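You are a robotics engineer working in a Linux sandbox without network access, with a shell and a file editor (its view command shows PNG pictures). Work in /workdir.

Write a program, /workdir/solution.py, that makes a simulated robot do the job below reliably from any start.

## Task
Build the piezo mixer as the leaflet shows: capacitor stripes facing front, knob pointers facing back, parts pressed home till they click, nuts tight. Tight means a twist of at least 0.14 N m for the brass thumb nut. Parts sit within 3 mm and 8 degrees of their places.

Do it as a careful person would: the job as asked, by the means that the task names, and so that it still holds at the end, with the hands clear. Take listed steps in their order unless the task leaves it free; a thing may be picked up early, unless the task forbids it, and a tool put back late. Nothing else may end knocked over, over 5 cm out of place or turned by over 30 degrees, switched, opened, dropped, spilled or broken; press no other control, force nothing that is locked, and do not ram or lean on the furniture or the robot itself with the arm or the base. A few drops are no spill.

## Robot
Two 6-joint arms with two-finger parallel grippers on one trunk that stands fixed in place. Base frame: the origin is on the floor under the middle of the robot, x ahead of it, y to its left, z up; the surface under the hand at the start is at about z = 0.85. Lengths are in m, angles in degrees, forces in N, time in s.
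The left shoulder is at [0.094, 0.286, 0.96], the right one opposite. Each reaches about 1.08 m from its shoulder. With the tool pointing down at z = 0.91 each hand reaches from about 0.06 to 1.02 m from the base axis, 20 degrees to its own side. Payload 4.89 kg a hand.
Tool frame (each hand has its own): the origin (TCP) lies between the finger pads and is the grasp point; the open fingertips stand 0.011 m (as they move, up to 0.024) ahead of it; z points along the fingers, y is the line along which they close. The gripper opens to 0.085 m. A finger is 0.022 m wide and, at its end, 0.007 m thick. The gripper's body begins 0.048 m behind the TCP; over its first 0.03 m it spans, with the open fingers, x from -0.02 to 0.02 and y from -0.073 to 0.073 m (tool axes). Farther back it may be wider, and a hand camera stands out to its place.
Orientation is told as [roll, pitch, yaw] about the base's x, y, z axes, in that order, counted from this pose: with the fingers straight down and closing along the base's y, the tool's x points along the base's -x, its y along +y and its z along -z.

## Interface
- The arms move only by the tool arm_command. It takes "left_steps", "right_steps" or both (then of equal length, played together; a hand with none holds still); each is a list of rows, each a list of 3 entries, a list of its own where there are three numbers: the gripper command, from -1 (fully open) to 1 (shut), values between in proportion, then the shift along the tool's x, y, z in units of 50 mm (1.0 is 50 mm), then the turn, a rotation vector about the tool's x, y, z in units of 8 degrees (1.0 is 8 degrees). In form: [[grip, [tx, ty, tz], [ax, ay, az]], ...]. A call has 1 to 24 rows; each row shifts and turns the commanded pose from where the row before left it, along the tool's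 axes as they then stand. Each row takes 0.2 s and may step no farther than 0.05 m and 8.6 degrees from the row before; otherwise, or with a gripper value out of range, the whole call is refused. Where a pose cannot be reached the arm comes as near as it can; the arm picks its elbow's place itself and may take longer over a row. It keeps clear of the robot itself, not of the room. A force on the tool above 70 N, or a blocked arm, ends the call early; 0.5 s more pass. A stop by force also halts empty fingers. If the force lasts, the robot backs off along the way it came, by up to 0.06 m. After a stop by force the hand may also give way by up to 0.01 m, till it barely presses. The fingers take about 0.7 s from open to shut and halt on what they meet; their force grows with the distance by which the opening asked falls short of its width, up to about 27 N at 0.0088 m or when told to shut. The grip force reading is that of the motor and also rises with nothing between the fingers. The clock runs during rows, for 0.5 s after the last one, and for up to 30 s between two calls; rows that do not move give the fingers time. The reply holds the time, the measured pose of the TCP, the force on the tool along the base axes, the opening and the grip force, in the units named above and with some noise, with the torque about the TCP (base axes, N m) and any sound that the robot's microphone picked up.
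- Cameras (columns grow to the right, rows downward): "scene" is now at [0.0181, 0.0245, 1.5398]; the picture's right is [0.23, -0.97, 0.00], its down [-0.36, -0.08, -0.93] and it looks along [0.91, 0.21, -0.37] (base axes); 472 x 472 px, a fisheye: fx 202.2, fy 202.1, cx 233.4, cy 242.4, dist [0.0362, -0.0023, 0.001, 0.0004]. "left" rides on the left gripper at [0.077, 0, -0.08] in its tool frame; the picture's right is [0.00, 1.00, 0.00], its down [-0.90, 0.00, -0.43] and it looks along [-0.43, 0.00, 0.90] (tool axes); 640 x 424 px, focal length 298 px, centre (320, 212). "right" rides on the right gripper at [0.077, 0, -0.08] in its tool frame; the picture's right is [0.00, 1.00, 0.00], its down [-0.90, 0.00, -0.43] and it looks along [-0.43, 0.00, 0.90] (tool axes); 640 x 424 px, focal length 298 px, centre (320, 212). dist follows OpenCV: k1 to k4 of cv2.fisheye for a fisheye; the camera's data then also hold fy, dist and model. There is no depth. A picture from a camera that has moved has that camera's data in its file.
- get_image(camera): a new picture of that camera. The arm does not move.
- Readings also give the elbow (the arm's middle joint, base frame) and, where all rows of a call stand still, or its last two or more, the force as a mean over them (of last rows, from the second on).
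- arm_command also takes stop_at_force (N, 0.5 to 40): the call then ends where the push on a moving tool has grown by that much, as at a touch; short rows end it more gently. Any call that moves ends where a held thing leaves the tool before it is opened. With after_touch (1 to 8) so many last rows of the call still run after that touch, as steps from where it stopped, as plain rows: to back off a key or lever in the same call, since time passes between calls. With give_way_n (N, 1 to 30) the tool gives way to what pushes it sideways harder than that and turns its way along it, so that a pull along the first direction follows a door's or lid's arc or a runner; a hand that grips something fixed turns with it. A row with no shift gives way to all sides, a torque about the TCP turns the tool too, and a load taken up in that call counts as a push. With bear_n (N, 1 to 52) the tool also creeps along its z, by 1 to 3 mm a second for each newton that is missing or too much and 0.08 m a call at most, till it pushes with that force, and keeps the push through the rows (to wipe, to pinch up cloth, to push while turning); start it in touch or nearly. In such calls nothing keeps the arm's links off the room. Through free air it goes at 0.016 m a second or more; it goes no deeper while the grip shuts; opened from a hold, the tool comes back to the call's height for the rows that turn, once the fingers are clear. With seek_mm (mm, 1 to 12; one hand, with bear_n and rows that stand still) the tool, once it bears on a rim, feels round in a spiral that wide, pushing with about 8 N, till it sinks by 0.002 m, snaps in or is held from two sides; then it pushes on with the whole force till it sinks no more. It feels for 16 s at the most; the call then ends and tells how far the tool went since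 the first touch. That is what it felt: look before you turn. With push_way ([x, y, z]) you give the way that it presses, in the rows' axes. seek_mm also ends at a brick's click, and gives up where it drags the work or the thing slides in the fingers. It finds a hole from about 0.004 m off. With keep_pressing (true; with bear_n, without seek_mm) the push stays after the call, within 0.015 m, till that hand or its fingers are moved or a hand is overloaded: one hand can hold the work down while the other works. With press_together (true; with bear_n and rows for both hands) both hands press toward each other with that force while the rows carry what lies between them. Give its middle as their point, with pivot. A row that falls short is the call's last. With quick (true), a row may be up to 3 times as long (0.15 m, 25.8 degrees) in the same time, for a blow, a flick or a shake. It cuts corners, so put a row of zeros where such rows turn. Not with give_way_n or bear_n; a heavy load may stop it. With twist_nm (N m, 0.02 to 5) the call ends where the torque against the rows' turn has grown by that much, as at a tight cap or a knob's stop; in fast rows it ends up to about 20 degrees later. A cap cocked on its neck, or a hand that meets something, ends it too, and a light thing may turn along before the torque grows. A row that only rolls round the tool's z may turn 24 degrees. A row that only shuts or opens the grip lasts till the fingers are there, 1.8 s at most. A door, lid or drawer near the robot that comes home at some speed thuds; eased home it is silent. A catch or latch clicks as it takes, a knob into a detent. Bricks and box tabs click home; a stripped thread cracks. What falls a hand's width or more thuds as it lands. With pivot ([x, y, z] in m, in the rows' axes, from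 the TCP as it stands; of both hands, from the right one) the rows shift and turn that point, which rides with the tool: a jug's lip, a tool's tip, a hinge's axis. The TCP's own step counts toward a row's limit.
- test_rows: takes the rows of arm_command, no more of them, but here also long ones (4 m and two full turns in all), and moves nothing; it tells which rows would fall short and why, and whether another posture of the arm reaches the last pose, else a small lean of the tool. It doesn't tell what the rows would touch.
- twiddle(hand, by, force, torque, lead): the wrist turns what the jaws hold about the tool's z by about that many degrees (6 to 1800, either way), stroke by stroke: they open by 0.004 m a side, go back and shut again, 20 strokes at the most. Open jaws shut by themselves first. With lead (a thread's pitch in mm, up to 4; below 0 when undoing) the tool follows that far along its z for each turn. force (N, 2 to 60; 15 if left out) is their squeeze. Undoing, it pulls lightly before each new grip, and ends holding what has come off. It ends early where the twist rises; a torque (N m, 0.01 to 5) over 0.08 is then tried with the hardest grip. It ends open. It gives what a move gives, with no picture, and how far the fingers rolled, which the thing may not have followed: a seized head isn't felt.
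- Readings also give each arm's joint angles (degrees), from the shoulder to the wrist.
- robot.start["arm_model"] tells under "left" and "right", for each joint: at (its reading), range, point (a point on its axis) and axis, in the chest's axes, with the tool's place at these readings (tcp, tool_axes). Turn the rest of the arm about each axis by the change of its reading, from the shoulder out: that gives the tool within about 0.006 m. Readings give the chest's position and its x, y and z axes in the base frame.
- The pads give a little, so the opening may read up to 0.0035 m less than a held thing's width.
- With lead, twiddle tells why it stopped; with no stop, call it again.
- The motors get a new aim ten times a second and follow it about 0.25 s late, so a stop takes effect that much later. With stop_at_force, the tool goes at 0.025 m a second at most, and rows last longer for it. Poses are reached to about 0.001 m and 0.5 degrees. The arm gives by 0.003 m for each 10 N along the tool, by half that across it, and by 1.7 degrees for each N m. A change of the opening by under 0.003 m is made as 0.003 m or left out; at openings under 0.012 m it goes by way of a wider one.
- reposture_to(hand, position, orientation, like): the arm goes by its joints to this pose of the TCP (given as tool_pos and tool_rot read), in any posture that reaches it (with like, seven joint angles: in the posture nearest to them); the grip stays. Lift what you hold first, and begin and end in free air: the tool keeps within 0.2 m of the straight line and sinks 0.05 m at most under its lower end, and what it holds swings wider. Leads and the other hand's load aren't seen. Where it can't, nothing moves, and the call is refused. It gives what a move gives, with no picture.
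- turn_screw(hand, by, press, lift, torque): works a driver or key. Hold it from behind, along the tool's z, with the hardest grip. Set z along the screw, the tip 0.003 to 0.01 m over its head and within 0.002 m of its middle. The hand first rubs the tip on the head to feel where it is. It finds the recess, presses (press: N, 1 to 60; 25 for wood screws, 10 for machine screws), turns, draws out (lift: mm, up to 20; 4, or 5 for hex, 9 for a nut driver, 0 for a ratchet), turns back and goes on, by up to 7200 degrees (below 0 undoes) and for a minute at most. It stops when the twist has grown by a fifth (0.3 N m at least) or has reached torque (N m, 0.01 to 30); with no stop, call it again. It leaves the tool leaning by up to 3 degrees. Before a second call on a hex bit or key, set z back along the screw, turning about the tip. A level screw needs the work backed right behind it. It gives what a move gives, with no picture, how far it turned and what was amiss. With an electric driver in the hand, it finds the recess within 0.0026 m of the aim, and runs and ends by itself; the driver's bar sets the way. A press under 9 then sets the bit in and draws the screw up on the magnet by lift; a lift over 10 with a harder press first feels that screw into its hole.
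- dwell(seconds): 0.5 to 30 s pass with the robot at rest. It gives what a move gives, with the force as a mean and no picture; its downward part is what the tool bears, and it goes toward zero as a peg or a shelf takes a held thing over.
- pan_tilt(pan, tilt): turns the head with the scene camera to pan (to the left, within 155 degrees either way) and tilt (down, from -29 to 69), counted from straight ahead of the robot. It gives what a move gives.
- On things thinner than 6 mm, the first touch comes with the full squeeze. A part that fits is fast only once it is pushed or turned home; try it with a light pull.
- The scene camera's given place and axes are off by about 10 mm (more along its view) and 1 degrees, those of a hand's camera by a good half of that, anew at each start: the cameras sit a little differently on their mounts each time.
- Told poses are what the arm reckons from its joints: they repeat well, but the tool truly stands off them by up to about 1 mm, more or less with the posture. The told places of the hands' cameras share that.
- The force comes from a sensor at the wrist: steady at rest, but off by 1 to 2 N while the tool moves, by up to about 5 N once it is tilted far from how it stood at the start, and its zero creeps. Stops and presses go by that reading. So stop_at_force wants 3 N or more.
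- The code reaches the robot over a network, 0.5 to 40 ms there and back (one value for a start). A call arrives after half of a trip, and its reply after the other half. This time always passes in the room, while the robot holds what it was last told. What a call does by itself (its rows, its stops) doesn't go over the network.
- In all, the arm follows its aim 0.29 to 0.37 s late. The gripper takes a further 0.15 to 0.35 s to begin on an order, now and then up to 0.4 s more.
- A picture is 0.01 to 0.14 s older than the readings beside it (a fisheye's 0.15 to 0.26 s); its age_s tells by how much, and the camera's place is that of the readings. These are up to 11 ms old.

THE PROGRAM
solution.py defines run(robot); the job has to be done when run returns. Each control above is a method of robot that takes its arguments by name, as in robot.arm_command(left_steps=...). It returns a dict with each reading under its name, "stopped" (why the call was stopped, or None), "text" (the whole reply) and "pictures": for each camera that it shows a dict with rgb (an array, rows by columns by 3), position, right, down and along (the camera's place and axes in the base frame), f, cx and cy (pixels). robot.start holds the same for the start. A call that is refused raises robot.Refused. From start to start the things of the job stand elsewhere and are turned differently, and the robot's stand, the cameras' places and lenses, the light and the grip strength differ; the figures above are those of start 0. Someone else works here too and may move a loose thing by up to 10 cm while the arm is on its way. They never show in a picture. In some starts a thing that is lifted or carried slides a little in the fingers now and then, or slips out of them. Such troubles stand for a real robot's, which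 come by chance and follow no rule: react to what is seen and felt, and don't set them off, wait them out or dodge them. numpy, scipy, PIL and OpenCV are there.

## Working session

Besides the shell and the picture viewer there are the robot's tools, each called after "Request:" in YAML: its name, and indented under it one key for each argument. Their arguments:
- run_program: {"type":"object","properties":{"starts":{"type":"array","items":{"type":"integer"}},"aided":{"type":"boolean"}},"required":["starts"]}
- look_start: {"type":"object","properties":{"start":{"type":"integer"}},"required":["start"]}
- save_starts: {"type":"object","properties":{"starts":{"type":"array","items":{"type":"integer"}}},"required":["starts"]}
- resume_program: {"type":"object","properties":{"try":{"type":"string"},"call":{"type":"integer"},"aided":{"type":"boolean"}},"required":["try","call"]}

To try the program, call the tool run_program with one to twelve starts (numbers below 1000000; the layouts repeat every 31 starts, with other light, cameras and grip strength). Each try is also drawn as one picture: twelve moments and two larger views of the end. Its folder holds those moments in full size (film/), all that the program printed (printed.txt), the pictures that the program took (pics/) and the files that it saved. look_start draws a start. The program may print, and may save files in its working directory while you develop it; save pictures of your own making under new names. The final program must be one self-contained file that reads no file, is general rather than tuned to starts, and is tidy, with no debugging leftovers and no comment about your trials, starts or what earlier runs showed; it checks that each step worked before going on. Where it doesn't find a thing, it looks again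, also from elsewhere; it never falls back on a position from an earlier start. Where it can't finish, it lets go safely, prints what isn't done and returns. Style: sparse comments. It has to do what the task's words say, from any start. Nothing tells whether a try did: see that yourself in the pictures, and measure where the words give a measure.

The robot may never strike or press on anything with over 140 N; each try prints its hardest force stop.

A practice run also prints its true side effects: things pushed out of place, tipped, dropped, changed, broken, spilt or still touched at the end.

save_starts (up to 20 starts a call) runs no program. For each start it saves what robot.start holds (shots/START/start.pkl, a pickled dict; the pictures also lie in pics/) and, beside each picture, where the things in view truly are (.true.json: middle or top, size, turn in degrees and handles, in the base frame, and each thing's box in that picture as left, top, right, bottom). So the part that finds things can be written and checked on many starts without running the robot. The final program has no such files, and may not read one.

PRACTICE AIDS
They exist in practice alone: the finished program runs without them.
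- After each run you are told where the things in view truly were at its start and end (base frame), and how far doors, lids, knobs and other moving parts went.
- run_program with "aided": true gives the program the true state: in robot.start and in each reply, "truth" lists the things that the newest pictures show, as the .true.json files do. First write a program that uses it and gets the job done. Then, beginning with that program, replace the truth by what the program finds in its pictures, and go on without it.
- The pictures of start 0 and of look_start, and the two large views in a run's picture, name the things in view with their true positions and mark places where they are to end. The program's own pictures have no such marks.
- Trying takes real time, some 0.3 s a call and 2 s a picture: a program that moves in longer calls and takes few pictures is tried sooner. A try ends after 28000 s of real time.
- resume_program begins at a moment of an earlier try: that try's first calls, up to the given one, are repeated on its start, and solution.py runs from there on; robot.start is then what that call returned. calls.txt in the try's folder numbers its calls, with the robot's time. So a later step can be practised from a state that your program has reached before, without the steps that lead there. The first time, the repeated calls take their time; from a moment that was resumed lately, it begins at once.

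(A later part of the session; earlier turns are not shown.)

```bash
cd /workdir && cat src/45_bench.py src/50_room.py src/55_grasp.py
```

```text
GRID = np.stack(np.meshgrid(np.arange(0.1, 1.35, 0.005), np.arange(-0.5, 1, 0.005), [TABLE], indexing="ij"), -1)[:, :, 0]


class Thing:
    def __init__(self, name, form):
        self.name, self.form = name, form
        self.pose, self.level, self.last_seen, self.inspected = None, True, None, False

    @property
    def middle(self):
        return apply(self.pose, self.form.middle)

    def lose(self):
        if self.pose is not None:
            self.pose, self.last_seen = None, self.middle


def table_map(views, paint):
    """The cells of the table's plane that show a paint in some view."""
    cells = np.zeros(GRID.shape[:2], np.uint8)
    for view in views:
        mask = np.uint8((LIKELIHOOD[PAINT[paint]] > LIKELIHOOD.min(0) + 1.5).take(view.code))
        cells |= cv2.remap(mask, np.float32(view.project(GRID)), None, cv2.INTER_NEAREST)
    return cv2.morphologyEx(cells, cv2.MORPH_OPEN, disc(2))


def mat_edges(views):
    """The x of the mat's front and back and the y of its right and left, as far as the views show it."""
    count, label, stats, _ = cv2.connectedComponentsWithStats(table_map(views, "mat"))
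    if count < 2:
        raise Trouble("the mat isn't in sight")
    mat = label == 1 + stats[1:, 4].argmax()
    return (*GRID[mat.sum(1) > 10, 0, 0][[0, -1]], *GRID[0, mat.sum(0) > 10, 1][[0, -1]])


class Bench:
    """What is known of the table and the things on it."""

    def __init__(self, things):
        self.things, self.furniture = things, []

    def measure(self, views):
        """Finds the mat, the walls at its left and back, the leaflet on it and the clutter to its right."""
        self.front, back, self.right, self.wall = mat_edges(views)
        x, y = GRID[..., 0], GRID[..., 1]
        paper = table_map(views, "paper") > table_map(views, "mat")
        paper &= (x > self.front + 0.2) & (y > self.right) & (y < self.wall)
        paper = cv2.morphologyEx(np.uint8(paper), cv2.MORPH_OPEN, np.ones((1, 69), np.uint8)) > 0
        rows = np.flatnonzero(paper.any(1))
        foot, left = (x[rows[0], 0] - 0.005, y[0, paper[rows[0]]].max()) if len(rows) else (back - 0.2, self.wall)
        self.foot = foot
        foot, left, back, right, front = np.array([foot, left, back, self.right, self.front]) / MM
        solids = [box(foot + 100 + 5 * i, left - 210, 200 - 10 * i, 440, 17 * i, 17 * i + 17, "paper") for i in range(16)]
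        solids += [box(back + 200, 0, 400, 2000, 0, 1000, "paper"), box(foot + 180, right - 300, 400, 600, 0, 320, "paper"),
                   box(front + 500, right - 335, 1000, 600, 0, 45, "paper")]
        self.furniture = [(Shape(solids, 2000, 2000), pose(TABLE * EZ))]

    def placed(self, *without):
        return self.furniture + [(t.form.shape, t.pose) for t in self.things if t.pose is not None and t not in without]

    def on_mat(self, point):
        return self.front < point[0] < self.foot + 0.15 and self.right < point[1] < self.wall

    def ground_at(self, point, form):
        """The relief of the large things if a small thing at a point may rest on one of them."""
        large = [(t.form.shape, t.pose) for t in self.things if t.form.large and t.pose is not None]
        near = [(shape, T) for shape, T in large if shape.depth(apply(inv(T), point)) < form.radius]
        return Relief(near, self.wall) if near and not form.large else None

    def show(self, views, *without):
        for view in views:
            view.expect(self.placed(*without))

    def find(self, views):
        """Looks for all things whose place isn't known, the large ones first."""
        lost = [t for t in self.things if t.pose is None]
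        for group in [[t] for t in lost if t.form.large] + [[t for t in lost if not t.form.large]]:
            if not group:
                continue
            self.show(views)
            sites = self.sites(views, dict.fromkeys(t.form for t in group))
            worth = [[site[t.form][0] if t.form in site else 0 for site in sites] for t in group]
            for row, column in zip(*linear_sum_assignment(worth, maximize=True)):
                if worth[row][column] > 0.3:
                    thing, (_, T, level) = group[row], sites[column][group[row].form]
                    form, play = thing.form, thing.form.play(2, 3, level)
                    turned = [T @ pose(R=rot(EZ, angle)) for angle in (0, 180)[:1 + (thing.name == "rack")]]
                    fits = [fit_edges(views, form.shape, at, information(form, at, play)) for at in turned]
                    thing.pose, thing.level = max(fits, key=lambda fit: fit[1])[0], level
                    dbg("found", thing.name, thing.middle / MM, T[2, :3] * 10, level, round(worth[row][column], 2), ERR(thing))

    def sites(self, views, forms):
        """For each place where one of some forms may lie: how well each of them fits there, and how it would lie."""
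        candidates = []
        for form in forms:
            for point in [p for p in sightings(views, form) if self.on_mat(p)][:2 if form.large else 8]:
                showing = [v for v in views if v.inside(v.project(point), -20 - 800 * form.radius)]
                T, level = pose_near(showing, form, point, self.ground_at(point, form))
                like, area = likeness(showing, form, T)
                free = not any(overlap(form, T, t.form, t.pose) for t in self.things if t.pose is not None)
                if like > 0.3 and free and self.on_mat(apply(T, form.middle)):
                    candidates.append((like * area, like, form, T, level))
        leaders, sites = [], []
        for odds, like, form, T, level in sorted(candidates, key=lambda c: -c[0]):
            same = [i for i, (_, other, at) in enumerate(leaders) if overlap(form, T, other, at) or overlap(other, at, form, T)]
            if not same:
                same = [len(sites)]
                leaders.append((odds, form, T))
                sites.append({})
            sites[same[0]].setdefault(form, (like * odds / leaders[same[0]][0], T, level))
        return sites

    def review(self, view, *without):
        """Looks anew for things that a view should show and doesn't."""
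        for thing in [t for t in self.things if t.pose is not None and t not in without]:
            distance = np.linalg.norm(thing.middle - view.camera[:3, 3])
            if distance < 0.4 and view.inside(view.project(thing.middle), 20):
                self.show([view], thing)
                like, area = likeness([view], thing.form, thing.pose)
                if like < -0.2 and area > 0.5 * thing.form.area * (view.f / distance) ** 2:
                    dbg("LOST", thing.name, round(like, 2), int(area), ERR(thing))
                    thing.lose()
                    self.find([view])

    def track(self, thing, views, mm, degrees):
        """Refines the pose of a thing on the table from close views; false if they show that it isn't there."""
        form, ground = thing.form, self.ground_at(thing.middle, thing.form)
        self.show(views, thing)
        T, found = refit(views, form, thing.pose, form.play(mm, degrees, thing.level), ground, any_spin=True)
        like, area = likeness(views, form, T)
        dbg("  track", thing.name, DIFF(thing.pose, T), "found", round(found, 2), "like", round(like, 2), int(area), ERR(thing, T))
        if area > 300 and (like < 0.5 or found < 0.3):
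            thing.lose()
        elif area > 300:
            thing.pose = T
        return thing.pose is not None

    def relief(self, *without):
        return Relief(self.placed(*without), self.wall)

    def free_spots(self, relief):
        """Bare places on the mat, those that both hands reach best coming first."""
        points = GRID[::2, ::2].reshape(-1, 3)
        x, y = points[:, 0], points[:, 1]
        points = points[(x > self.front + 0.07) & (x < self.foot - 0.1) & (y > self.right + 0.06) & (y < self.wall - 0.2)]
        points, spots = points[relief.under(points, 56) <= TABLE + MM], []
        for point in points[np.argsort(np.hypot(points[:, 0] - 0.42, points[:, 1] - 0.03))]:
            if len(spots) < 4 and all(np.linalg.norm(point - spot) > 0.07 for spot in spots):
                spots.append(point)
        return spots


def overlap(form, T, other, at):
    """Whether a good part of a thing would lie inside another."""
    return np.mean(other.shape.depth(apply(inv(at) @ T, form.body)) < -MM) > 0.15


@functools.cache
def hand_points(opening_mm, shut_mm):
    """Points on the fingertips and on the rest of the hand, in the tool frame."""
    solids = finger_solids(opening_mm * MM, shut_mm * MM)
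    tips, rest = Shape(solids[:4], 3, 4), Shape(solids[4:] + body_solids(), 8, 9)
    return [np.float32(np.concatenate([s.points, s.edges[:, :3], *s.corners])) for s in (tips, rest)]


def arm_points(side, q):
    """Points along the middle of the arm's links."""
    tool, corner = chain(side, q)
    top, elbow, fore, fore_end, knee, wrist = np.moveaxis(corner, 1, 0)
    z, inward = tool[:, :3, 2], unit(knee - fore_end)
    links = ((top, elbow, 5), (fore - 0.035 * inward, fore_end, 10), (fore_end - 0.02 * inward, knee + 0.03 * inward, 5),
             (knee, wrist + 0.3 * (wrist - knee), 4), (wrist - 0.03 * z, wrist + 0.11 * z, 4))
    return np.concatenate([np.linspace(a, b, count, axis=1) for a, b, count in links], 1)


class Relief:
    """The heights of everything on the table in cells of 1 mm, and the wall on the left."""

    CORNER, CELLS = np.array([0.1, -0.6]), (1280, 1440)

    def __init__(self, placed, wall):
        self.wall = wall
        height = np.full(self.CELLS, TABLE, np.float32)
        for corners in sorted((apply(T, c) for shape, T in placed for c in shape.corners), key=lambda c: c[:, 2].max()):
            outline = np.rint(hull((corners[:, :2] - self.CORNER)[:, ::-1] / MM - 0.5)).astype(np.int32)
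            cv2.fillConvexPoly(height, outline, max(TABLE, corners[:, 2].max()))
        self.maps = {0: (height, 1)}

    def widened(self, mm):
        if mm not in self.maps:
            cell = 1 if mm < 6 else 2 if mm < 20 else 8
            coarse = cv2.dilate(self.maps[0][0], np.ones((cell, cell), np.uint8), anchor=(0, 0))[::cell, ::cell]
            self.maps[mm] = cv2.dilate(coarse, disc(round(mm / cell))), cell
        return self.maps[mm]

    def under(self, points, mm):
        height, cell = self.widened(mm)
        i, j = (np.clip(((points[..., k] - self.CORNER[k]) / (cell * MM)).astype(np.int32), 0, height.shape[k] - 1)
                for k in (0, 1))
        return height[i, j]

    def above(self, poses, points, mm):
        """For each pose: how far the points stay above all that lies within mm to their side."""
        poses = np.float32(poses).reshape(-1, 4, 4)
        world = points @ poses[:, :3, :3].transpose(0, 2, 1) + poses[:, None, :3, 3]
        clear = (world[..., 2] - self.under(world, mm)).min(1)
        return np.where(world[..., 1].max(1) < self.wall - 5 * MM, clear, -1)

    def arm_clear(self, side, q):
        points = arm_points(side, q)
        return ((points[..., 2] - 0.055 > self.under(points, 48)) & (points[..., 1] < self.wall - 0.055)).all(1)

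    def room_for(self, tools, opening, shut):
        """0 where the hand doesn't fit at a tool pose, 1 where it just fits, 2 where it has room to spare."""
        tips, rest = hand_points(round(opening / MM), round(shut / MM))
        fits = (self.above(tools, tips, 2) > 0.5 * MM) & (self.above(tools, rest, 6) > 3 * MM)
        room = fits.astype(int)
        if fits.any():
            room[fits] += (self.above(tools[fits], tips, 5) > 0.5 * MM) & (self.above(tools[fits], rest, 12) > 7 * MM)
        return room

    def headroom(self, tools, opening, load=None):
        """How far hand and load stay above what they might brush on their way."""
        points = np.concatenate(hand_points(5 * math.ceil(opening / MM / 5 - 0.1), 5 * math.floor(opening / MM / 5)))[::2]
        return self.above(tools, points if load is None else np.r_[points, np.float32(load)], 12)

    def transit(self, side, start, goal, opening, load=None):
        """Tool poses from one set of joint angles to another, lifted over what lies between."""
        t = np.linspace(0, 1, 61)[:, None]
        ease, bump = np.clip(1.3 * t - 0.15, 0, 1), np.clip(np.minimum(t, 1 - t) / 0.2, 0, 1)
        needed = np.minimum(15 * MM, self.headroom(chain(side, [start, goal])[0], opening, load).min() - 3 * MM)
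        for lift, swing in ((0, 0), (3, 0), (6, 0), (6, 8), (10, 0), (15, 0), (15, 12), (25, 0), (25, 20)):
            q = start + (ease if lift else t) * (goal - start) + bump * (swing * SIDE[side], -lift, 0, -lift, 0, 0)
            tools = chain(side, q)[0]
            if ((q > JOINT_LOW - 4).all() and self.arm_clear(side, q[4:-4]).all()
                    and self.headroom(tools[2:-2], opening, load).min() > needed):
                return thinned(tools)
        return None


def thinned(tools):
    """Few poses that follow the same way, each within one row of the last."""
    kept = [tools[0]]
    for tool, following in zip(tools[1:], tools[2:]):
        distance, angle = gap_between(kept[-1], following)
        if distance > 0.045 or angle > 8.2:
            kept += line(kept[-1], tool, 0.046, 8.3)
    return kept[1:] + line(kept[-1], tools[-1], 0.046, 8.3)


FINGER_GAP, RELEASE_GAP = 5 * MM, 3.5 * MM


class Grasps:
    """Ways to pinch a part: tool poses in its frame, with widths and costs."""

    def __init__(self, pinches, angles=range(0, 360, 5)):
        """angles: of the fingers about the closing axis; at 0 they lie across the part, at 90 they point down it."""
        rows = []
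        for axis, width, middle, deep, cost in pinches:
            for angle in angles:
                z = rot(axis, angle) @ np.cross(axis, EZ)
                rows.append(np.r_[np.cross(axis, z), axis, z, np.r_[middle, width, deep] * MM, cost])
        rows = np.array(rows)
        self.axes, self.middle = rows[:, :9].reshape(-1, 3, 3).transpose(0, 2, 1), rows[:, 9:12]
        self.width, self.deep, self.cost = rows[:, 12], rows[:, 13:14], rows[:, 14]

    def clear_of(self, floors):
        """Tool poses with the fingertips kept above floors (normal and height in the part's frame), and their costs."""
        x, y, z = np.moveaxis(self.axes, 2, 0)
        tip = self.middle + self.deep * z
        usable = np.ones(len(tip), bool)
        for normal, height in floors * 2:
            low = tip @ normal - 11 * MM * np.abs(x @ normal) - (self.width / 2 + 12 * MM) * np.abs(y @ normal)
            way = normal - (y @ normal)[:, None] * y
            tip = tip + way * (np.maximum(height - low, 0) / np.maximum(way @ normal, 0.1))[:, None]
            usable &= z @ normal < -0.35
        past, aside = dot(tip - self.middle, z), np.abs(dot(tip - self.middle, x))
        usable &= (past > 0) & (aside < 11 * MM)
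        tools = np.tile(np.eye(4), (len(tip), 1, 1))
        tools[:, :3, :3], tools[:, :3, 3] = self.axes, tip - finger_reach(self.width)[:, None] * z
        cost = self.cost + 0.4 * np.maximum(5 - past / MM, 0) + 0.3 * np.maximum(aside / MM - 5, 0)
        return tools[usable], self.width[usable], cost[usable]


def flat_pinches(axis, width, height, deep, cost=0.0, y=0.0):
    """Pinches of two faces at a height of the part (mm), with the fingertips reaching deep past that point."""
    return [(s * axis, width, (0, y, height), deep, cost) for s in (-1, 1)]


def round_pinches(width, height, deep, cost=0.0, step=10):
    return [(rot(EZ, angle) @ EY, width, (0, 0, height), deep, cost) for angle in range(0, 360, step)]


def table_floor(at, margin=2 * MM):
    """The table top in the frame of a part at a pose."""
    return at[2, :3], TABLE + margin - at[2, 3]


def posture(side, tools, lift=0.05):
    """Joint angles at tool poses, and what each costs: infinite where it, or the way up from it, is out of reach."""
    q, fine = joints_for(side, tools)
    high, fine_high = joints_for(side, shifted(tools, lift * EZ))
    lean = np.degrees(np.arccos(np.clip(-tools[:, 2, 2], -1, 1)))
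    cost = (lean / 30) ** 2 + np.maximum(30 - high[:, 2], 0) / 10 + np.maximum(np.abs(q[:, 5]) - 150, 0) / 15
    return q, np.where(fine & fine_high & (lean < 68) & (np.abs(high - q).max(1) < 45), cost, np.inf)


class Carry:
    """One hand's plan to take a part from one pose to another."""

    def __init__(self, arm, grasp, width, end, cost):
        self.arm, self.grasp, self.width, self.end, self.cost = arm, grasp, width, end, cost


def plan_carry(arm, grasps, start, ends, floors, relief, extra=None):
    """The cheapest carry from start to any of ends, or None; extra gives further costs of grasps."""
    held, width, cost = grasps.clear_of(floors)
    if not len(held):
        return None
    q_pick, pick_cost = posture(arm.side, start @ held)
    cost = cost + pick_cost + 6 * np.abs((start @ held)[:, 2, 1]) + np.abs(q_pick[:, 5] - arm.joints[5]) / 600
    if extra:
        cost = cost + extra(held)
    usable = np.isfinite(cost) & relief.arm_clear(arm.side, q_pick)
    if not usable.any():
        return None
    held, width, cost, q_pick = held[usable], width[usable], cost[usable], q_pick[usable]
    places = (np.array(ends)[:, None] @ held).reshape(-1, 4, 4)
    of = np.tile(np.arange(len(held)), len(ends))
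    q_place, place_cost = posture(arm.side, places)
    total = cost[of] + place_cost + np.abs(q_place[:, 5] - q_pick[of, 5]) / 400
    order = np.argsort(total)[:np.isfinite(total).sum()]
    pick_room, best = np.full(len(held), -1), None
    for first in range(0, len(order), 60):
        batch = order[first:first + 60]
        if best and total[batch[0]] >= best.cost:
            break
        batch = batch[relief.arm_clear(arm.side, q_place[batch])]
        for w in np.unique(width[of[batch]]):
            some = batch[width[of[batch]] == w]
            new = np.unique(of[some][pick_room[of[some]] < 0])
            pick_room[new] = relief.room_for(start @ held[new], w + 2 * FINGER_GAP, w)
            some = some[pick_room[of[some]] > 0]
            for k, room in zip(some, relief.room_for(places[some], w + 2 * RELEASE_GAP, w)):
                price = total[k] + 1.5 * (2 - pick_room[of[k]]) + 0.7 * (2 - room)
                if room and (best is None or price < best.cost):
                    best = Carry(arm, held[of[k]], w, ends[k // len(held)], price)
    return best
```

```bash
cd /workdir && cat src/60_arm.py src/65_kinds.py src/70_route.py
```

```text
class Arm:
    def __init__(self, robot, side):
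        self.robot, self.side = robot, side
        self.grip, self.mount, self.tint = -1.0, np.eye(4), None
        self.load, self.held, self.width, self.clicked = None, np.eye(4), 0.0, False
        self.read(robot.start)

    def read(self, reply):
        side = self.side
        turn = Rotation.from_euler("xyz", reply[f"{side}_tool_rot"], degrees=True).as_matrix()
        self.tool = pose(reply[f"{side}_tool_pos"], turn @ DOWN)
        self.joints = np.array(reply[f"{side}_joint angles"])[[0, 1, 3, 4, 5, 6]]
        self.opening = float(np.clip(reply[f"{side}_gripper_width"], 0, 0.085))
        self.stopped = reply["stopped"] or ""
        self.clicked |= any(sound in str(reply.get("heard")) for sound in ("snap", "click"))
        if self.load:
            self.load.pose = self.tool @ self.held

    def follow(self, tools, rest=0, **options):
        """Moves through tool poses, then stands still for so many rows; false if it was stopped."""
        steps = [inv(a) @ b for a, b in zip([self.tool, *tools], tools)] + [np.eye(4)] * rest
        rows = [[self.grip, (s[:3, 3] / 0.05).tolist(), (rotvec(s[:3, :3]) / 8).tolist()] for s in steps]
        return self.send(rows, **options)

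    def send(self, rows, **options):
        for first in range(0, len(rows), 24):
            self.read(self.robot.arm_command(**{f"{self.side}_steps": rows[first:first + 24]}, **options))
            if self.load and self.opening < self.width - 6 * MM:
                raise Trouble(f"the {self.load.name} slipped out of the fingers")
            if self.stopped:
                return False
        return True

    def roll(self, degrees, **options):
        count = math.ceil(abs(degrees) / 23.9)
        return self.send([[self.grip, [0, 0, 0], [0, 0, degrees / count / 8]]] * count, **options)

    def move(self, goal, step=0.03, rest=0, **options):
        return self.follow(line(self.tool, goal, step), rest, **options)

    def set_opening(self, opening):
        self.grip = float(np.clip(1 - opening / 0.0425, -1, 1))

    def jaws(self, opening):
        self.set_opening(opening)
        self.follow([], rest=1)

    def grasp(self, thing, width):
        self.jaws(0)
        if abs(self.opening - width) > 4 * MM:
            raise Trouble(f"the fingers didn't close on the {thing.name} as expected")
        self.load, self.held, self.width = thing, inv(self.tool) @ thing.pose, width

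    def release(self, gap=RELEASE_GAP):
        self.load = None
        self.jaws(self.width + 2 * gap)

    def load_points(self):
        return apply(self.held, self.load.form.body) if self.load else None

    def press(self, force, rest=6, **options):
        """Pushes straight down."""
        self.follow([], rest, bear_n=force, push_way=(-self.tool[2, :3]).tolist(), **options)

    def look(self):
        return self.view(self.robot.get_image(camera=self.side)["pictures"][self.side])

    def view(self, picture):
        view = View(picture, self.mount, self.tint)
        view.hands, self.tint = [(finger_shape(round(self.opening / MM)), view.told @ inv(LENS))], view.tint
        return view

    def calibrate(self):
        """Finds how the camera sits on its mount from the open fingers in the first picture."""
        tips = Shape(fingertip_solids(self.opening), 1, 20)
        view = View(self.robot.start["pictures"][self.side], np.eye(4), np.ones(3))
        view.mount = rough_mount(view, tips)
        tool = view.told @ inv(LENS)
        seen, _ = fit_edges([view], tips, tool, spread(10, 0.7), (2, 1.2, 0.8))
        self.mount = inv(view.told) @ tool @ inv(seen) @ view.camera


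@functools.cache
def finger_shape(opening_mm):
    return Shape(finger_solids(opening_mm * MM), 50, 50)


def on_chassis(place, height, yaw=0):
    return pose(np.r_[place, height] * MM, rot(EZ, yaw))


class Kind:
    """A kind of part: how it is held, how its seat takes it and which turns of it are alike.

    Above its seat it first touches at the height rim; the fingertips stay above floor in its own frame (mm).
    Parts that never lie upright have grasps to give them to the other hand with.
    """

    def __init__(self, name, form, pinches, floor, rim, turns=(0,), lean=25, give=None):
        self.name, self.form, self.grasps, self.give = name, form, Grasps(pinches), give
        self.floor, self.rim, self.lean = (EZ, floor * MM), rim * MM, lean
        self.turns = [pose(R=rot(EZ, turn)) for turn in turns]

    def steep(self, grasps):
        """Costs of grasps for putting the part in."""
        lean = np.degrees(np.arccos(np.clip(-grasps[:, 2, 2], -1, 1)))
        return np.where(lean < self.lean + 1, lean / 25, np.inf)


def leaflet_steps():
    """The parts and their seats on the chassis, in the leaflet's order."""
    upright, on_side, on_head = np.eye(3), rot(EX, 90), rot(EX, 180)
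    rolled = [upright, *(on_side @ rot(EZ, angle) for angle in range(0, 360, 60)), on_head]
    battery = Kind("battery", Form(battery_solids(), "teal", 4.5, [upright, on_side]),
                   flat_pinches(EY, 26, 10, 8), 8.5, 8)
    capacitor = Kind("capacitor", Form(capacitor_solids(), "purple", 3.5, rolled, spin=1),
                     round_pinches(21.3, 13, 8) + round_pinches(21.3, 20.5, 5, 1.5), 3, 7.3,
                     give=Grasps(round_pinches(21.3, 0.5, 8, step=5), [0]))
    module = Kind("module", Form(module_solids(), "orange", 4.5, [upright, on_side, on_head]),
                  [p for axis in (EX, EY) for p in flat_pinches(axis, 27.8, 8, 8) + flat_pinches(axis, 27.8, 11, 3, 1)],
                  2.5, 6.8, range(0, 360, 90))
    panel = Kind("panel", Form(panel_solids(), "grey", 8, stand=12),
                 flat_pinches(EY, 29.4, 12, 8, y=6.5) + flat_pinches(EX, 52, 12, 8, y=6.5), 5, 13, lean=35)
    nut = Kind("nut", Form(nut_solids(), "brass", 3, [upright, on_side], yaw=0), round_pinches(20, 5, 3), 2, 9.3,
               range(0, 360, 30), lean=0)
    steps = [(battery, on_chassis(BATTERY_BAY, BOARD + 0.5))]
    steps += [(capacitor, on_chassis(place, SOCKET_TOP + 0.7)) for place in CAP_SOCKETS]
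    steps += [(module, on_chassis(MODULE_SOCKET, SOCKET_TOP + 0.7))]
    for colour, x in CHANNEL_X.items():
        sides = flat_pinches(EY, 38.3, 15, 8) + flat_pinches(EY, 38.3, 15, 2.5, 1)
        card = Kind(f"{colour} card", Form(card_solids(colour), colour, 4, [rot(EY, 90), on_head]),
                    flat_pinches(EX, 11.6, 19, 7) + sides, 4, 5.5, (0, 180), give=Grasps(sides, range(-15, 16, 5)))
        steps += [(card, on_chassis((x, 0), SLOT_TOP + 2))]
    steps += [(panel, on_chassis((0, 0), POST_TOP - 0.4))] + [(nut, on_chassis(place, 60.7)) for place in POSTS]
    for colour, place in SHAFTS.items():
        knob = Kind(f"{colour} knob", Form(knob_solids(colour), colour, 3, rolled, spin=1),
                    round_pinches(26 if colour == "black" else 19, 8, 5), 3, 10.5)
        steps += [(knob, on_chassis(place, 61.2))]
    return steps


def cheapest(carries):
    return min(filter(None, carries), key=lambda carry: carry.cost, default=None)


class Planner:
    """Finds the way of one part to its seat: in one hand, from hand to hand, or first to a stop-over."""

    def __init__(self, arms, bench, kind, thing, seats):
        self.arms, self.kind, self.seats = arms, kind, seats
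        self.relief = bench.relief(thing)
        self.spots = bench.free_spots(self.relief)

    def finish(self, start):
        """The one or two carries that bring the part from a pose into its seat, or None."""
        kind = self.kind
        direct = cheapest(plan_carry(arm, kind.grasps, start, self.seats, [table_floor(start), kind.floor], self.relief,
                                     kind.steep) for arm in self.arms)
        routes = [[direct]] if direct else []
        if kind.give and not (direct and direct.cost < 4):
            routes += filter(None, (self.hand_over(start, *pair) for pair in (self.arms, self.arms[::-1])))
        return min(routes, key=lambda route: sum(carry.cost for carry in route) - 3 * len(route), default=None)

    def hand_over(self, start, giver, taker):
        kind, side = self.kind, SIDE[taker.side]
        give = plan_carry(giver, kind.give, start, [start], [table_floor(start)], self.relief)
        if not give:
            return None
        fingers = finger_shape(round(give.width / MM))

        def clear_of_giver(grasps):
            cost = kind.steep(grasps)
            usable = np.flatnonzero(np.isfinite(cost))
            into = inv(give.grasp) @ grasps[usable]
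            tips = hand_points(round(min(kind.grasps.width) / MM) + 14, round(min(kind.grasps.width) / MM))[0][::3]
            gap = fingers.depth(tips @ into[:, :3, :3].transpose(0, 2, 1) + into[:, None, :3, 3]).min(1)
            cost[usable] += np.where(gap > 2 * MM, np.maximum(5 - gap / MM, 0) / 3, np.inf)
            return cost

        for spot in self.spots:
            offer = pose(spot + 0.085 * EZ, rot(EX, 45 * side) @ rot(EZ, 90 * side) @ DOWN)
            q, cost = posture(giver.side, offer[None])
            if np.isfinite(cost[0]) and self.relief.arm_clear(giver.side, q)[0]:
                give.end = offer @ inv(give.grasp)
                take = plan_carry(taker, kind.grasps, give.end, self.seats, [kind.floor], self.relief, clear_of_giver)
                if take:
                    return [give, take]
        return None

    def stop_over(self, start, onward=True):
        """A carry to a bare spot from where the part can go on, or else at least lies nearer to upright."""
        form, fallback = self.kind.form, None
        rests = [rest for rest in form.rests if not (self.kind.give and rest[2, 2] > 0.9)]
        for spot in self.spots:
            for rest in rests:
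                ends = list(form.lying(spot, [rest], 30))
                for _ in range(3):
                    floors = [table_floor(start), table_floor(ends[0])]
                    carry = cheapest(plan_carry(arm, self.kind.grasps, start, ends, floors, self.relief) for arm in self.arms)
                    if not carry:
                        break
                    if not onward or self.finish(carry.end):
                        return carry
                    if rest[2, 2] > start[2, 2] + 0.5:
                        fallback = fallback or carry
                    ends = [end for end in ends if gap_between(end, carry.end)[1] > 40]
        return fallback
```

```bash
cd /workdir && cat src/80_job.py
```

```text
CRUISE = TABLE + 0.095
PITCH = 1.25 * MM
WRIST_SWEEP = 166


class Job:
    def __init__(self, robot):
        self.robot, self.steps = robot, leaflet_steps()
        self.arms = self.left, self.right = Arm(robot, "left"), Arm(robot, "right")
        self.mixer = Thing("chassis", Form(chassis_solids(), "board", 9))
        parts = [Thing(kind.name, kind.form) for kind, _ in self.steps]
        self.bench = Bench([self.mixer, Thing("rack", Form(rack_solids(), "pink", 7)), *parts])
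        self.kinds = {kind.form: kind for kind, _ in self.steps}
        self.target = None

    def survey(self):
        for arm in self.arms:
            arm.calibrate()
        views = [self.left.view(self.robot.start["pictures"]["left"])]
        wall = mat_edges(views)[3]
        for arm, y in ((self.right, wall - 0.63), (self.left, wall - 0.27)):
            for x, lean in ((0.36, 0), (0.72, 15), (0.58, 0)):
                arm.move(pose((x, y, TABLE + 0.28), rot(EY, -lean) @ DOWN), 0.045)
                views.append(arm.look())
            if arm is self.right:
                arm.move(self.parking(arm), 0.045)
        self.bench.measure(views)
        self.bench.find(views)

    def parking(self, arm):
        return pose((0.35, -0.38, TABLE + 0.23) if arm is self.right else (0.4, min(0.38, self.bench.wall - 0.22), TABLE + 0.5), DOWN)

    def use(self, arm):
        """Takes the other arm out of the way."""
        other = self.right if arm is self.left else self.left
        if gap_between(other.tool, self.parking(other))[0] > 0.02:
            self.travel(other, self.parking(other))

    def aloft(self, arm, tool):
        """The pose straight above a tool pose at which hand and load clear everything, as far as the arm reaches."""
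        points = np.concatenate([*hand_points(20, 20), *([arm.load_points()] if arm.load else [])])
        lifts = np.linspace(0, max(0, CRUISE - apply(tool, points)[:, 2].min()), 12)
        tools = shifted(np.tile(tool, (12, 1, 1)), lifts[:, None] * EZ)
        return tools[max(1, np.cumprod(joints_for(arm.side, tools)[1]).sum()) - 1]

    def rise(self, arm, **options):
        top = self.aloft(arm, arm.tool)
        if gap_between(top, arm.tool)[0] > 5 * MM and not arm.move(top, **options):
            raise Trouble("the hand was held back")

    def travel(self, arm, goal):
        self.rise(arm)
        relief = self.bench.relief(*(a.load for a in self.arms))
        way = relief.transit(arm.side, arm.joints, joints_for(arm.side, goal)[0][0], arm.opening, arm.load_points())
        if way is None:
            raise Trouble("there is no free way for the arm")
        arrived = arm.follow(way)
        distance, angle = gap_between(arm.tool, goal)
        if not arrived or distance > 0.01 or angle > 3:
            raise Trouble("the arm didn't get to its goal")

    def view_of(self, point, distance, unlike=None):
        """A picture of a point from a distance, from another side than the view unlike."""
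        turns = np.array([rot(EZ, yaw) @ rot(EY, lean) @ DOWN for yaw in range(0, 360, 20) for lean in (20, 5, -10, -25)])
        tools = np.array([pose(point - turn @ apply(LENS, (0, -0.2 * distance, distance)), turn) for turn in turns])
        relief, sight = self.bench.relief(), unit(point - (tools @ LENS)[:, :3, 3])
        usable = relief.headroom(tools, 0.085) > 0.025
        if unlike:
            usable &= sight @ unit(point - unlike.camera[:3, 3]) < 0.75
        options = []
        for arm in self.arms:
            q, cost = posture(arm.side, tools, 0)
            cost = cost + np.abs(q - arm.joints).max(1) / 60 + (arm is self.right) + 3 * sight[:, 2]
            options += [(c, arm, tool) for c, tool in zip(np.where(usable & relief.arm_clear(arm.side, q), cost, np.inf), tools)]
        cost, arm, tool = min(options, key=lambda option: option[0])
        if not np.isfinite(cost):
            return None
        self.use(arm)
        self.rise(arm)
        arm.set_opening(0.085)
        self.travel(arm, tool)
        return arm.look()

    def search(self, thing):
        """Looks for a thing where it was last seen, then all over the mat."""
        bench = self.bench
        points = [] if thing.last_seen is None else [np.r_[thing.last_seen[:2], TABLE]] * 2
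        points += [np.array([x, y, TABLE]) for x in np.linspace(bench.front + 0.12, bench.foot - 0.08, 3)
                   for y in np.linspace(bench.wall - 0.13, bench.right + 0.13, 3)]
        view = None
        for point in points:
            if thing.pose is None and (view := self.view_of(point, 0.3, view) or self.view_of(point, 0.3)):
                bench.review(view)
                bench.find([view])
        if thing.pose is None:
            raise Trouble(f"the {thing.name} can't be found")

    def inspect(self, thing):
        """Looks closely, from two sides, at a thing and its neighbours."""
        point, views = thing.middle, []
        for _ in range(2):
            views += filter(None, [self.view_of(point, 0.17, views[0] if views else None)])
        near = {t: t.pose for t in self.bench.things
                if t.pose is not None and not t.form.large and np.linalg.norm(t.middle - point) < 0.06}
        if views:
            for other in near:
                other.lose()
            self.bench.find(views)

    def plan(self, kind, seat):
        """A part of a kind, its next carries, and whether they end in the seat."""
        bench, seats = self.bench, [self.mixer.pose @ seat @ turn for turn in kind.turns]
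        things = [t for t in bench.things if t.form is kind.form and t.pose is not None]
        planners = {thing: Planner(self.arms, bench, kind, thing, seats) for thing in things}
        routes = [(thing, route) for thing in things if (route := planners[thing].finish(thing.pose))]
        if routes:
            return *min(routes, key=lambda r: sum(carry.cost for carry in r[1])), True
        for thing in things:
            if carry := planners[thing].stop_over(thing.pose):
                return thing, [carry], False
        for other in bench.things:
            if other.pose is not None and not other.form.large and other not in things and any(
                    np.linalg.norm(other.middle - thing.middle) < 0.06 for thing in things):
                if carry := Planner(self.arms, bench, self.kinds[other.form], other, []).stop_over(other.pose, False):
                    return other, [carry], False
        self.target = things[0] if things else None
        raise Trouble(f"there is no way to take the {kind.name}")

    def pick(self, thing, carry):
        """Takes a thing from the table; false if it doesn't lie as planned."""
        arm, planned, opening = carry.arm, thing.pose, carry.width + 2 * FINGER_GAP
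        self.use(arm)
        self.rise(arm)
        arm.set_opening(opening)
        self.travel(arm, self.aloft(arm, planned @ carry.grasp))
        for back, mm, degrees in ((0.035, 3, 8), (0.01, 1.5, 3)):
            view = arm.look()
            self.bench.review(view, thing)
            if not self.bench.track(thing, [view], mm, degrees):
                self.bench.find([view])
                return False
            tool = thing.pose @ carry.grasp
            distance, angle = gap_between(tool, planned @ carry.grasp)
            if distance > 0.01 or angle > 12 or not self.bench.relief(thing).room_for(tool[None], opening, carry.width)[0]:
                return False
            way_in = unit(EZ - tool[2, 1] * tool[:3, 1])
            if not arm.move(shifted(tool, back * way_in), stop_at_force=8):
                raise Trouble("the hand met something on its way down")
        if not arm.move(tool, 3 * MM, stop_at_force=6) and gap_between(arm.tool, tool)[0] > 2.5 * MM:
            raise Trouble(f"the fingers didn't get round the {thing.name}")
        arm.grasp(thing, carry.width)
        self.rise(arm)
        return True

    def track_load(self, arm, views):
        """Finds how the load sits in the fingers, allowing for a slide only where the pictures show one."""
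        thing, axes = arm.load, arm.tool[:3, :3]
        form = thing.form
        self.bench.show(views, thing)
        fits = []
        for play in ((1.5, 0.5, 0.2, 0.3, 0.3, 0.5 * form.yaw, 3 * form.spin), (3, 0.5, 3, 0.3, 6, 0.5 * form.yaw, 3 * form.spin)):
            T, found = refit(views, form, thing.pose, np.array(play), axes=axes)
            like, area = likeness(views, form, T)
            fits.append((T, found, like))
            dbg("  held", thing.name, DIFF(thing.pose, T, axes), "found", round(found, 2), "like", round(like, 2), int(area), ERR(thing, T))
        T, found, like = fits[int(fits[1][1] > fits[0][1] + 0.08)]
        if like < 0.3:
            raise Trouble(f"the {thing.name} sits askew in the fingers")
        thing.pose, arm.held = T, inv(arm.tool) @ T

    def put_down(self, arm, end):
        thing = arm.load
        self.travel(arm, self.aloft(arm, end @ inv(arm.held)))
        self.track_load(arm, [arm.look()])
        tool = end @ inv(arm.held)
        if arm.move(shifted(tool, 0.01 * EZ), stop_at_force=6):
            arm.move(shifted(tool, -6 * MM * EZ), 2 * MM, stop_at_force=4)
        arm.release()
        thing.pose, thing.level = thing.form.rested(thing.pose[None])[0], True
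        self.rise(arm)

    def hand_over(self, give, take):
        giver, taker, thing = give.arm, take.arm, give.arm.load
        self.travel(giver, give.end @ inv(giver.held))
        taker.set_opening(take.width + 0.014)
        self.travel(taker, thing.pose @ take.grasp @ pose(-0.06 * EZ))
        views = [giver.look(), taker.look()]
        views[0].hands, views[1].hands = (views[0].hands + views[1].hands,) * 2
        self.track_load(giver, views)
        tool = thing.pose @ take.grasp
        taker.move(tool @ pose(-0.035 * EZ), stop_at_force=6)
        if not taker.move(tool, stop_at_force=5):
            raise Trouble(f"the second hand didn't get round the {thing.name}")
        taker.grasp(thing, take.width)
        giver.release(7 * MM)
        giver.move(giver.tool @ pose(-0.06 * EZ), stop_at_force=8)
        self.use(taker)

    def line_up(self, arm, kind, seat):
        """Brings the load to just above its seat, steering by the pictures."""
        thing = arm.load
        self.travel(arm, self.aloft(arm, self.mixer.pose @ seat @ inv(arm.held)))
        for height in (6 * MM, 2 * MM):
            view = arm.look()
            self.track_load(arm, [view])
            if not self.bench.track(self.mixer, [view], 2, 1):
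                self.bench.find([view])
                return False
            tool = self.mixer.pose @ seat @ inv(arm.held)
            above = shifted(tool, (kind.rim + height) * EZ)
            if not joints_for(arm.side, [tool, above])[1].all():
                raise Trouble(f"the seat of the {thing.name} is out of reach")
            if not arm.move(above, stop_at_force=6):
                raise Trouble(f"the {thing.name} met something above its seat")
        return True

    def height_of(self, thing, seat):
        return (inv(self.mixer.pose @ seat) @ thing.pose)[2, 3]

    def insert(self, arm, kind, seat):
        thing = arm.load
        for _ in range(4):
            if self.mixer.pose is None:
                break
            if not self.line_up(arm, kind, seat):
                continue
            arm.clicked, force = False, {"panel": 12, "nut": 8}.get(kind.name, 28)
            arm.press(force, seek_mm=4)
            dbg("  pressed", arm.clicked, (inv(self.mixer.pose @ seat) @ thing.pose)[:3, 3] / MM)
            if kind.name == "nut":
                return self.screw(arm, seat)
            if kind.name == "panel" and self.height_of(thing, seat) > 2 * MM:
                arm.press(force, seek_mm=3)
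            if arm.clicked or self.height_of(thing, seat) < (2 * MM if kind.name == "panel" else kind.rim - 2 * MM):
                arm.release()
                if not arm.clicked and kind.name != "panel":
                    self.tap(arm, thing, seat)
                return None
            self.rise(arm)
        raise Trouble(f"the {thing.name} didn't find its seat")

    def tap(self, arm, thing, seat):
        """Pushes a part home with the shut fingertips."""
        top = apply(self.mixer.pose @ seat, thing.form.shape.outer[:, 2].max() * EZ)
        tool = pose(top - finger_reach(0) * arm.tool[:3, 2], arm.tool[:3, :3])
        arm.move(shifted(arm.tool, (tool[2, 3] - arm.tool[2, 3] + 0.012) * EZ), stop_at_force=8)
        arm.jaws(0)
        arm.move(shifted(tool, 6 * MM * EZ), stop_at_force=6)
        arm.press(40, rest=10)
        dbg("  tapped", arm.clicked, (arm.tool[2, 3] - tool[2, 3]) / MM)
        if not arm.clicked and arm.tool[2, 3] - tool[2, 3] > MM:
            raise Trouble(f"the {thing.name} didn't click home")

    def screw(self, arm, seat):
        """Runs a nut down its stud in long strokes, then tightens it."""
        thing, sense = arm.load, -SIDE[arm.side]
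        axis = thing.pose[:3, 3] * (1, 1, 0)
        turn = WRIST_SWEEP - sense * arm.joints[5]
        about = [pose(axis) @ pose(R=rot(EZ, -angle)) @ pose(-axis) for angle in np.linspace(0, turn, math.ceil(turn / 8) + 1)[1:]]
        arm.press(4, rest=2)
        free = arm.follow([T @ arm.tool for T in about], bear_n=4, twist_nm=0.1)
        for stroke in range(12):
            dbg("  stroke", stroke, free, self.height_of(thing, seat) / MM, arm.joints[5])
            if not free:
                break
            height = thing.pose[2, 3]
            arm.release()
            arm.move(pose(np.r_[axis[:2], arm.tool[2, 3]], arm.tool[:3, :3]))
            arm.roll(-WRIST_SWEEP - sense * arm.joints[5])
            arm.grasp(thing, arm.width)
            arm.held[:2, 3] = 0
            free = arm.roll(2 * WRIST_SWEEP, bear_n=4, twist_nm=0.1)
        if free or self.height_of(thing, seat) > 3 * MM:
            raise Trouble("the nut didn't run down its thread")
        arm.load = None
        for torque in (0.2, 0.17):
            arm.read(self.robot.twiddle(hand=arm.side, by=180, torque=torque, lead=PITCH / MM))
            arm.set_opening(arm.opening)
            if "torque" in arm.stopped:
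                return
        raise Trouble("the nut didn't come tight")

    def confirm(self, arm, thing, seat):
        """Checks that a part has stayed in its seat, and from then on counts it as part of the mixer."""
        thing.pose = self.mixer.pose @ seat
        arm.move(shifted(arm.tool, 0.03 * EZ), stop_at_force=8)
        arm.set_opening(0.085)
        self.rise(arm)
        view = arm.look()
        self.bench.track(self.mixer, [view], 2, 1)
        thing.pose, thing.level = (thing.pose if self.mixer.pose is None else self.mixer.pose @ seat), True
        self.bench.show([view], thing)
        T, found = refit([view], thing.form, thing.pose, thing.form.play(1, 3, True))
        like, area = likeness([view], thing.form, T)
        dbg("  seated", thing.name, DIFF(thing.pose, T), "found", round(found, 2), "like", round(like, 2), int(area), ERR(thing, T))
        if like < 0.3 and area > 300:
            raise Trouble(f"the {thing.name} isn't in its seat")
        self.bench.things.remove(thing)
        solids = self.mixer.form.shape.solids + [solid.moved(seat) for solid in thing.form.shape.solids]
        self.mixer.form = Form(solids, "grey" if any(s.paint == "grey" for s in solids) else "board", 9)

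    def advance(self, kind, seat):
        """Takes a part one leg of its way; true once it sits in its seat."""
        bench, parts = self.bench, [t for t in self.bench.things if t.form is kind.form]
        self.search(self.mixer)
        if all(t.pose is None for t in parts):
            self.search(parts[0])
        for thing in parts:
            if thing.pose is not None and not thing.form.large and not thing.inspected and any(
                    t.pose is not None and not t.level and not t.form.large and np.linalg.norm(t.middle - thing.middle) < 0.05
                    for t in bench.things):
                self.inspect(thing)
                thing.inspected = True
        thing, route, final = self.plan(kind, seat)
        self.target, arm = thing, route[-1].arm
        dbg("plan", thing.name, final, [(c.arm.side, round(c.cost, 1), np.r_[c.grasp[:3, 3] / MM, c.grasp[:3, 2] * 10]) for c in route])
        if not self.pick(thing, route[0]):
            return False
        if not final:
            self.put_down(arm, route[0].end)
            return False
        if len(route) == 2:
            self.hand_over(*route)
        seat = min((seat @ turn for turn in kind.turns), key=lambda s: self.seat_cost(arm, kind, s, route[-1].end))
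        self.insert(arm, kind, seat)
        self.confirm(arm, thing, seat)
        return True

    def seat_cost(self, arm, kind, seat, planned):
        if kind.name != "nut":
            return gap_between(self.mixer.pose @ seat, planned)[1]
        q, fine = joints_for(arm.side, self.mixer.pose @ seat @ inv(arm.held))
        return -SIDE[arm.side] * q[0, 5] if fine[0] and abs(q[0, 5]) < WRIST_SWEEP else np.inf

    def recover(self):
        """Lets go safely of whatever a hand holds, and takes both hands up."""
        for arm in self.arms:
            if arm.load and arm.opening < arm.width - 6 * MM:
                arm.load.lose()
                arm.load = None
        for arm in sorted(self.arms, key=lambda arm: arm.load is not None):
            thing = arm.load
            if not thing:
                if arm.grip > 0.99 and arm.opening > 5 * MM:
                    arm.jaws(arm.opening + 2 * RELEASE_GAP)
                arm.move(arm.tool @ pose(-0.02 * EZ), stop_at_force=10)
                self.rise(arm, stop_at_force=15)
                continue
            self.use(arm)
            self.rise(arm, stop_at_force=12)
            spot = self.bench.free_spots(self.bench.relief(thing))[0]
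            self.put_down(arm, thing.form.rested(shifted(thing.pose, spot - thing.middle)[None])[0])
            thing.lose()
        if self.target in self.bench.things and self.target.pose is not None and not self.target.form.large:
            self.inspect(self.target)

    def fit(self, kind, seat):
        troubles = 0
        for _ in range(14):
            try:
                if self.advance(kind, seat):
                    return
            except Trouble as trouble:
                dbg("TROUBLE", trouble)
                troubles += 1
                if troubles > 4:
                    raise
                self.recover()
        raise Trouble(f"the {kind.name} didn't get into its seat")


def run(robot):
    job, done = Job(robot), 0
    try:
        job.survey()
        for kind, seat in job.steps:
            dbg("=====", kind.name)
            job.fit(kind, seat)
            done += 1
        for arm in job.arms:
            job.use(arm)
    except Trouble as trouble:
        print(f"Stopped: {trouble}. Not done:", ", ".join(kind.name for kind, _ in job.steps[done:]))
```

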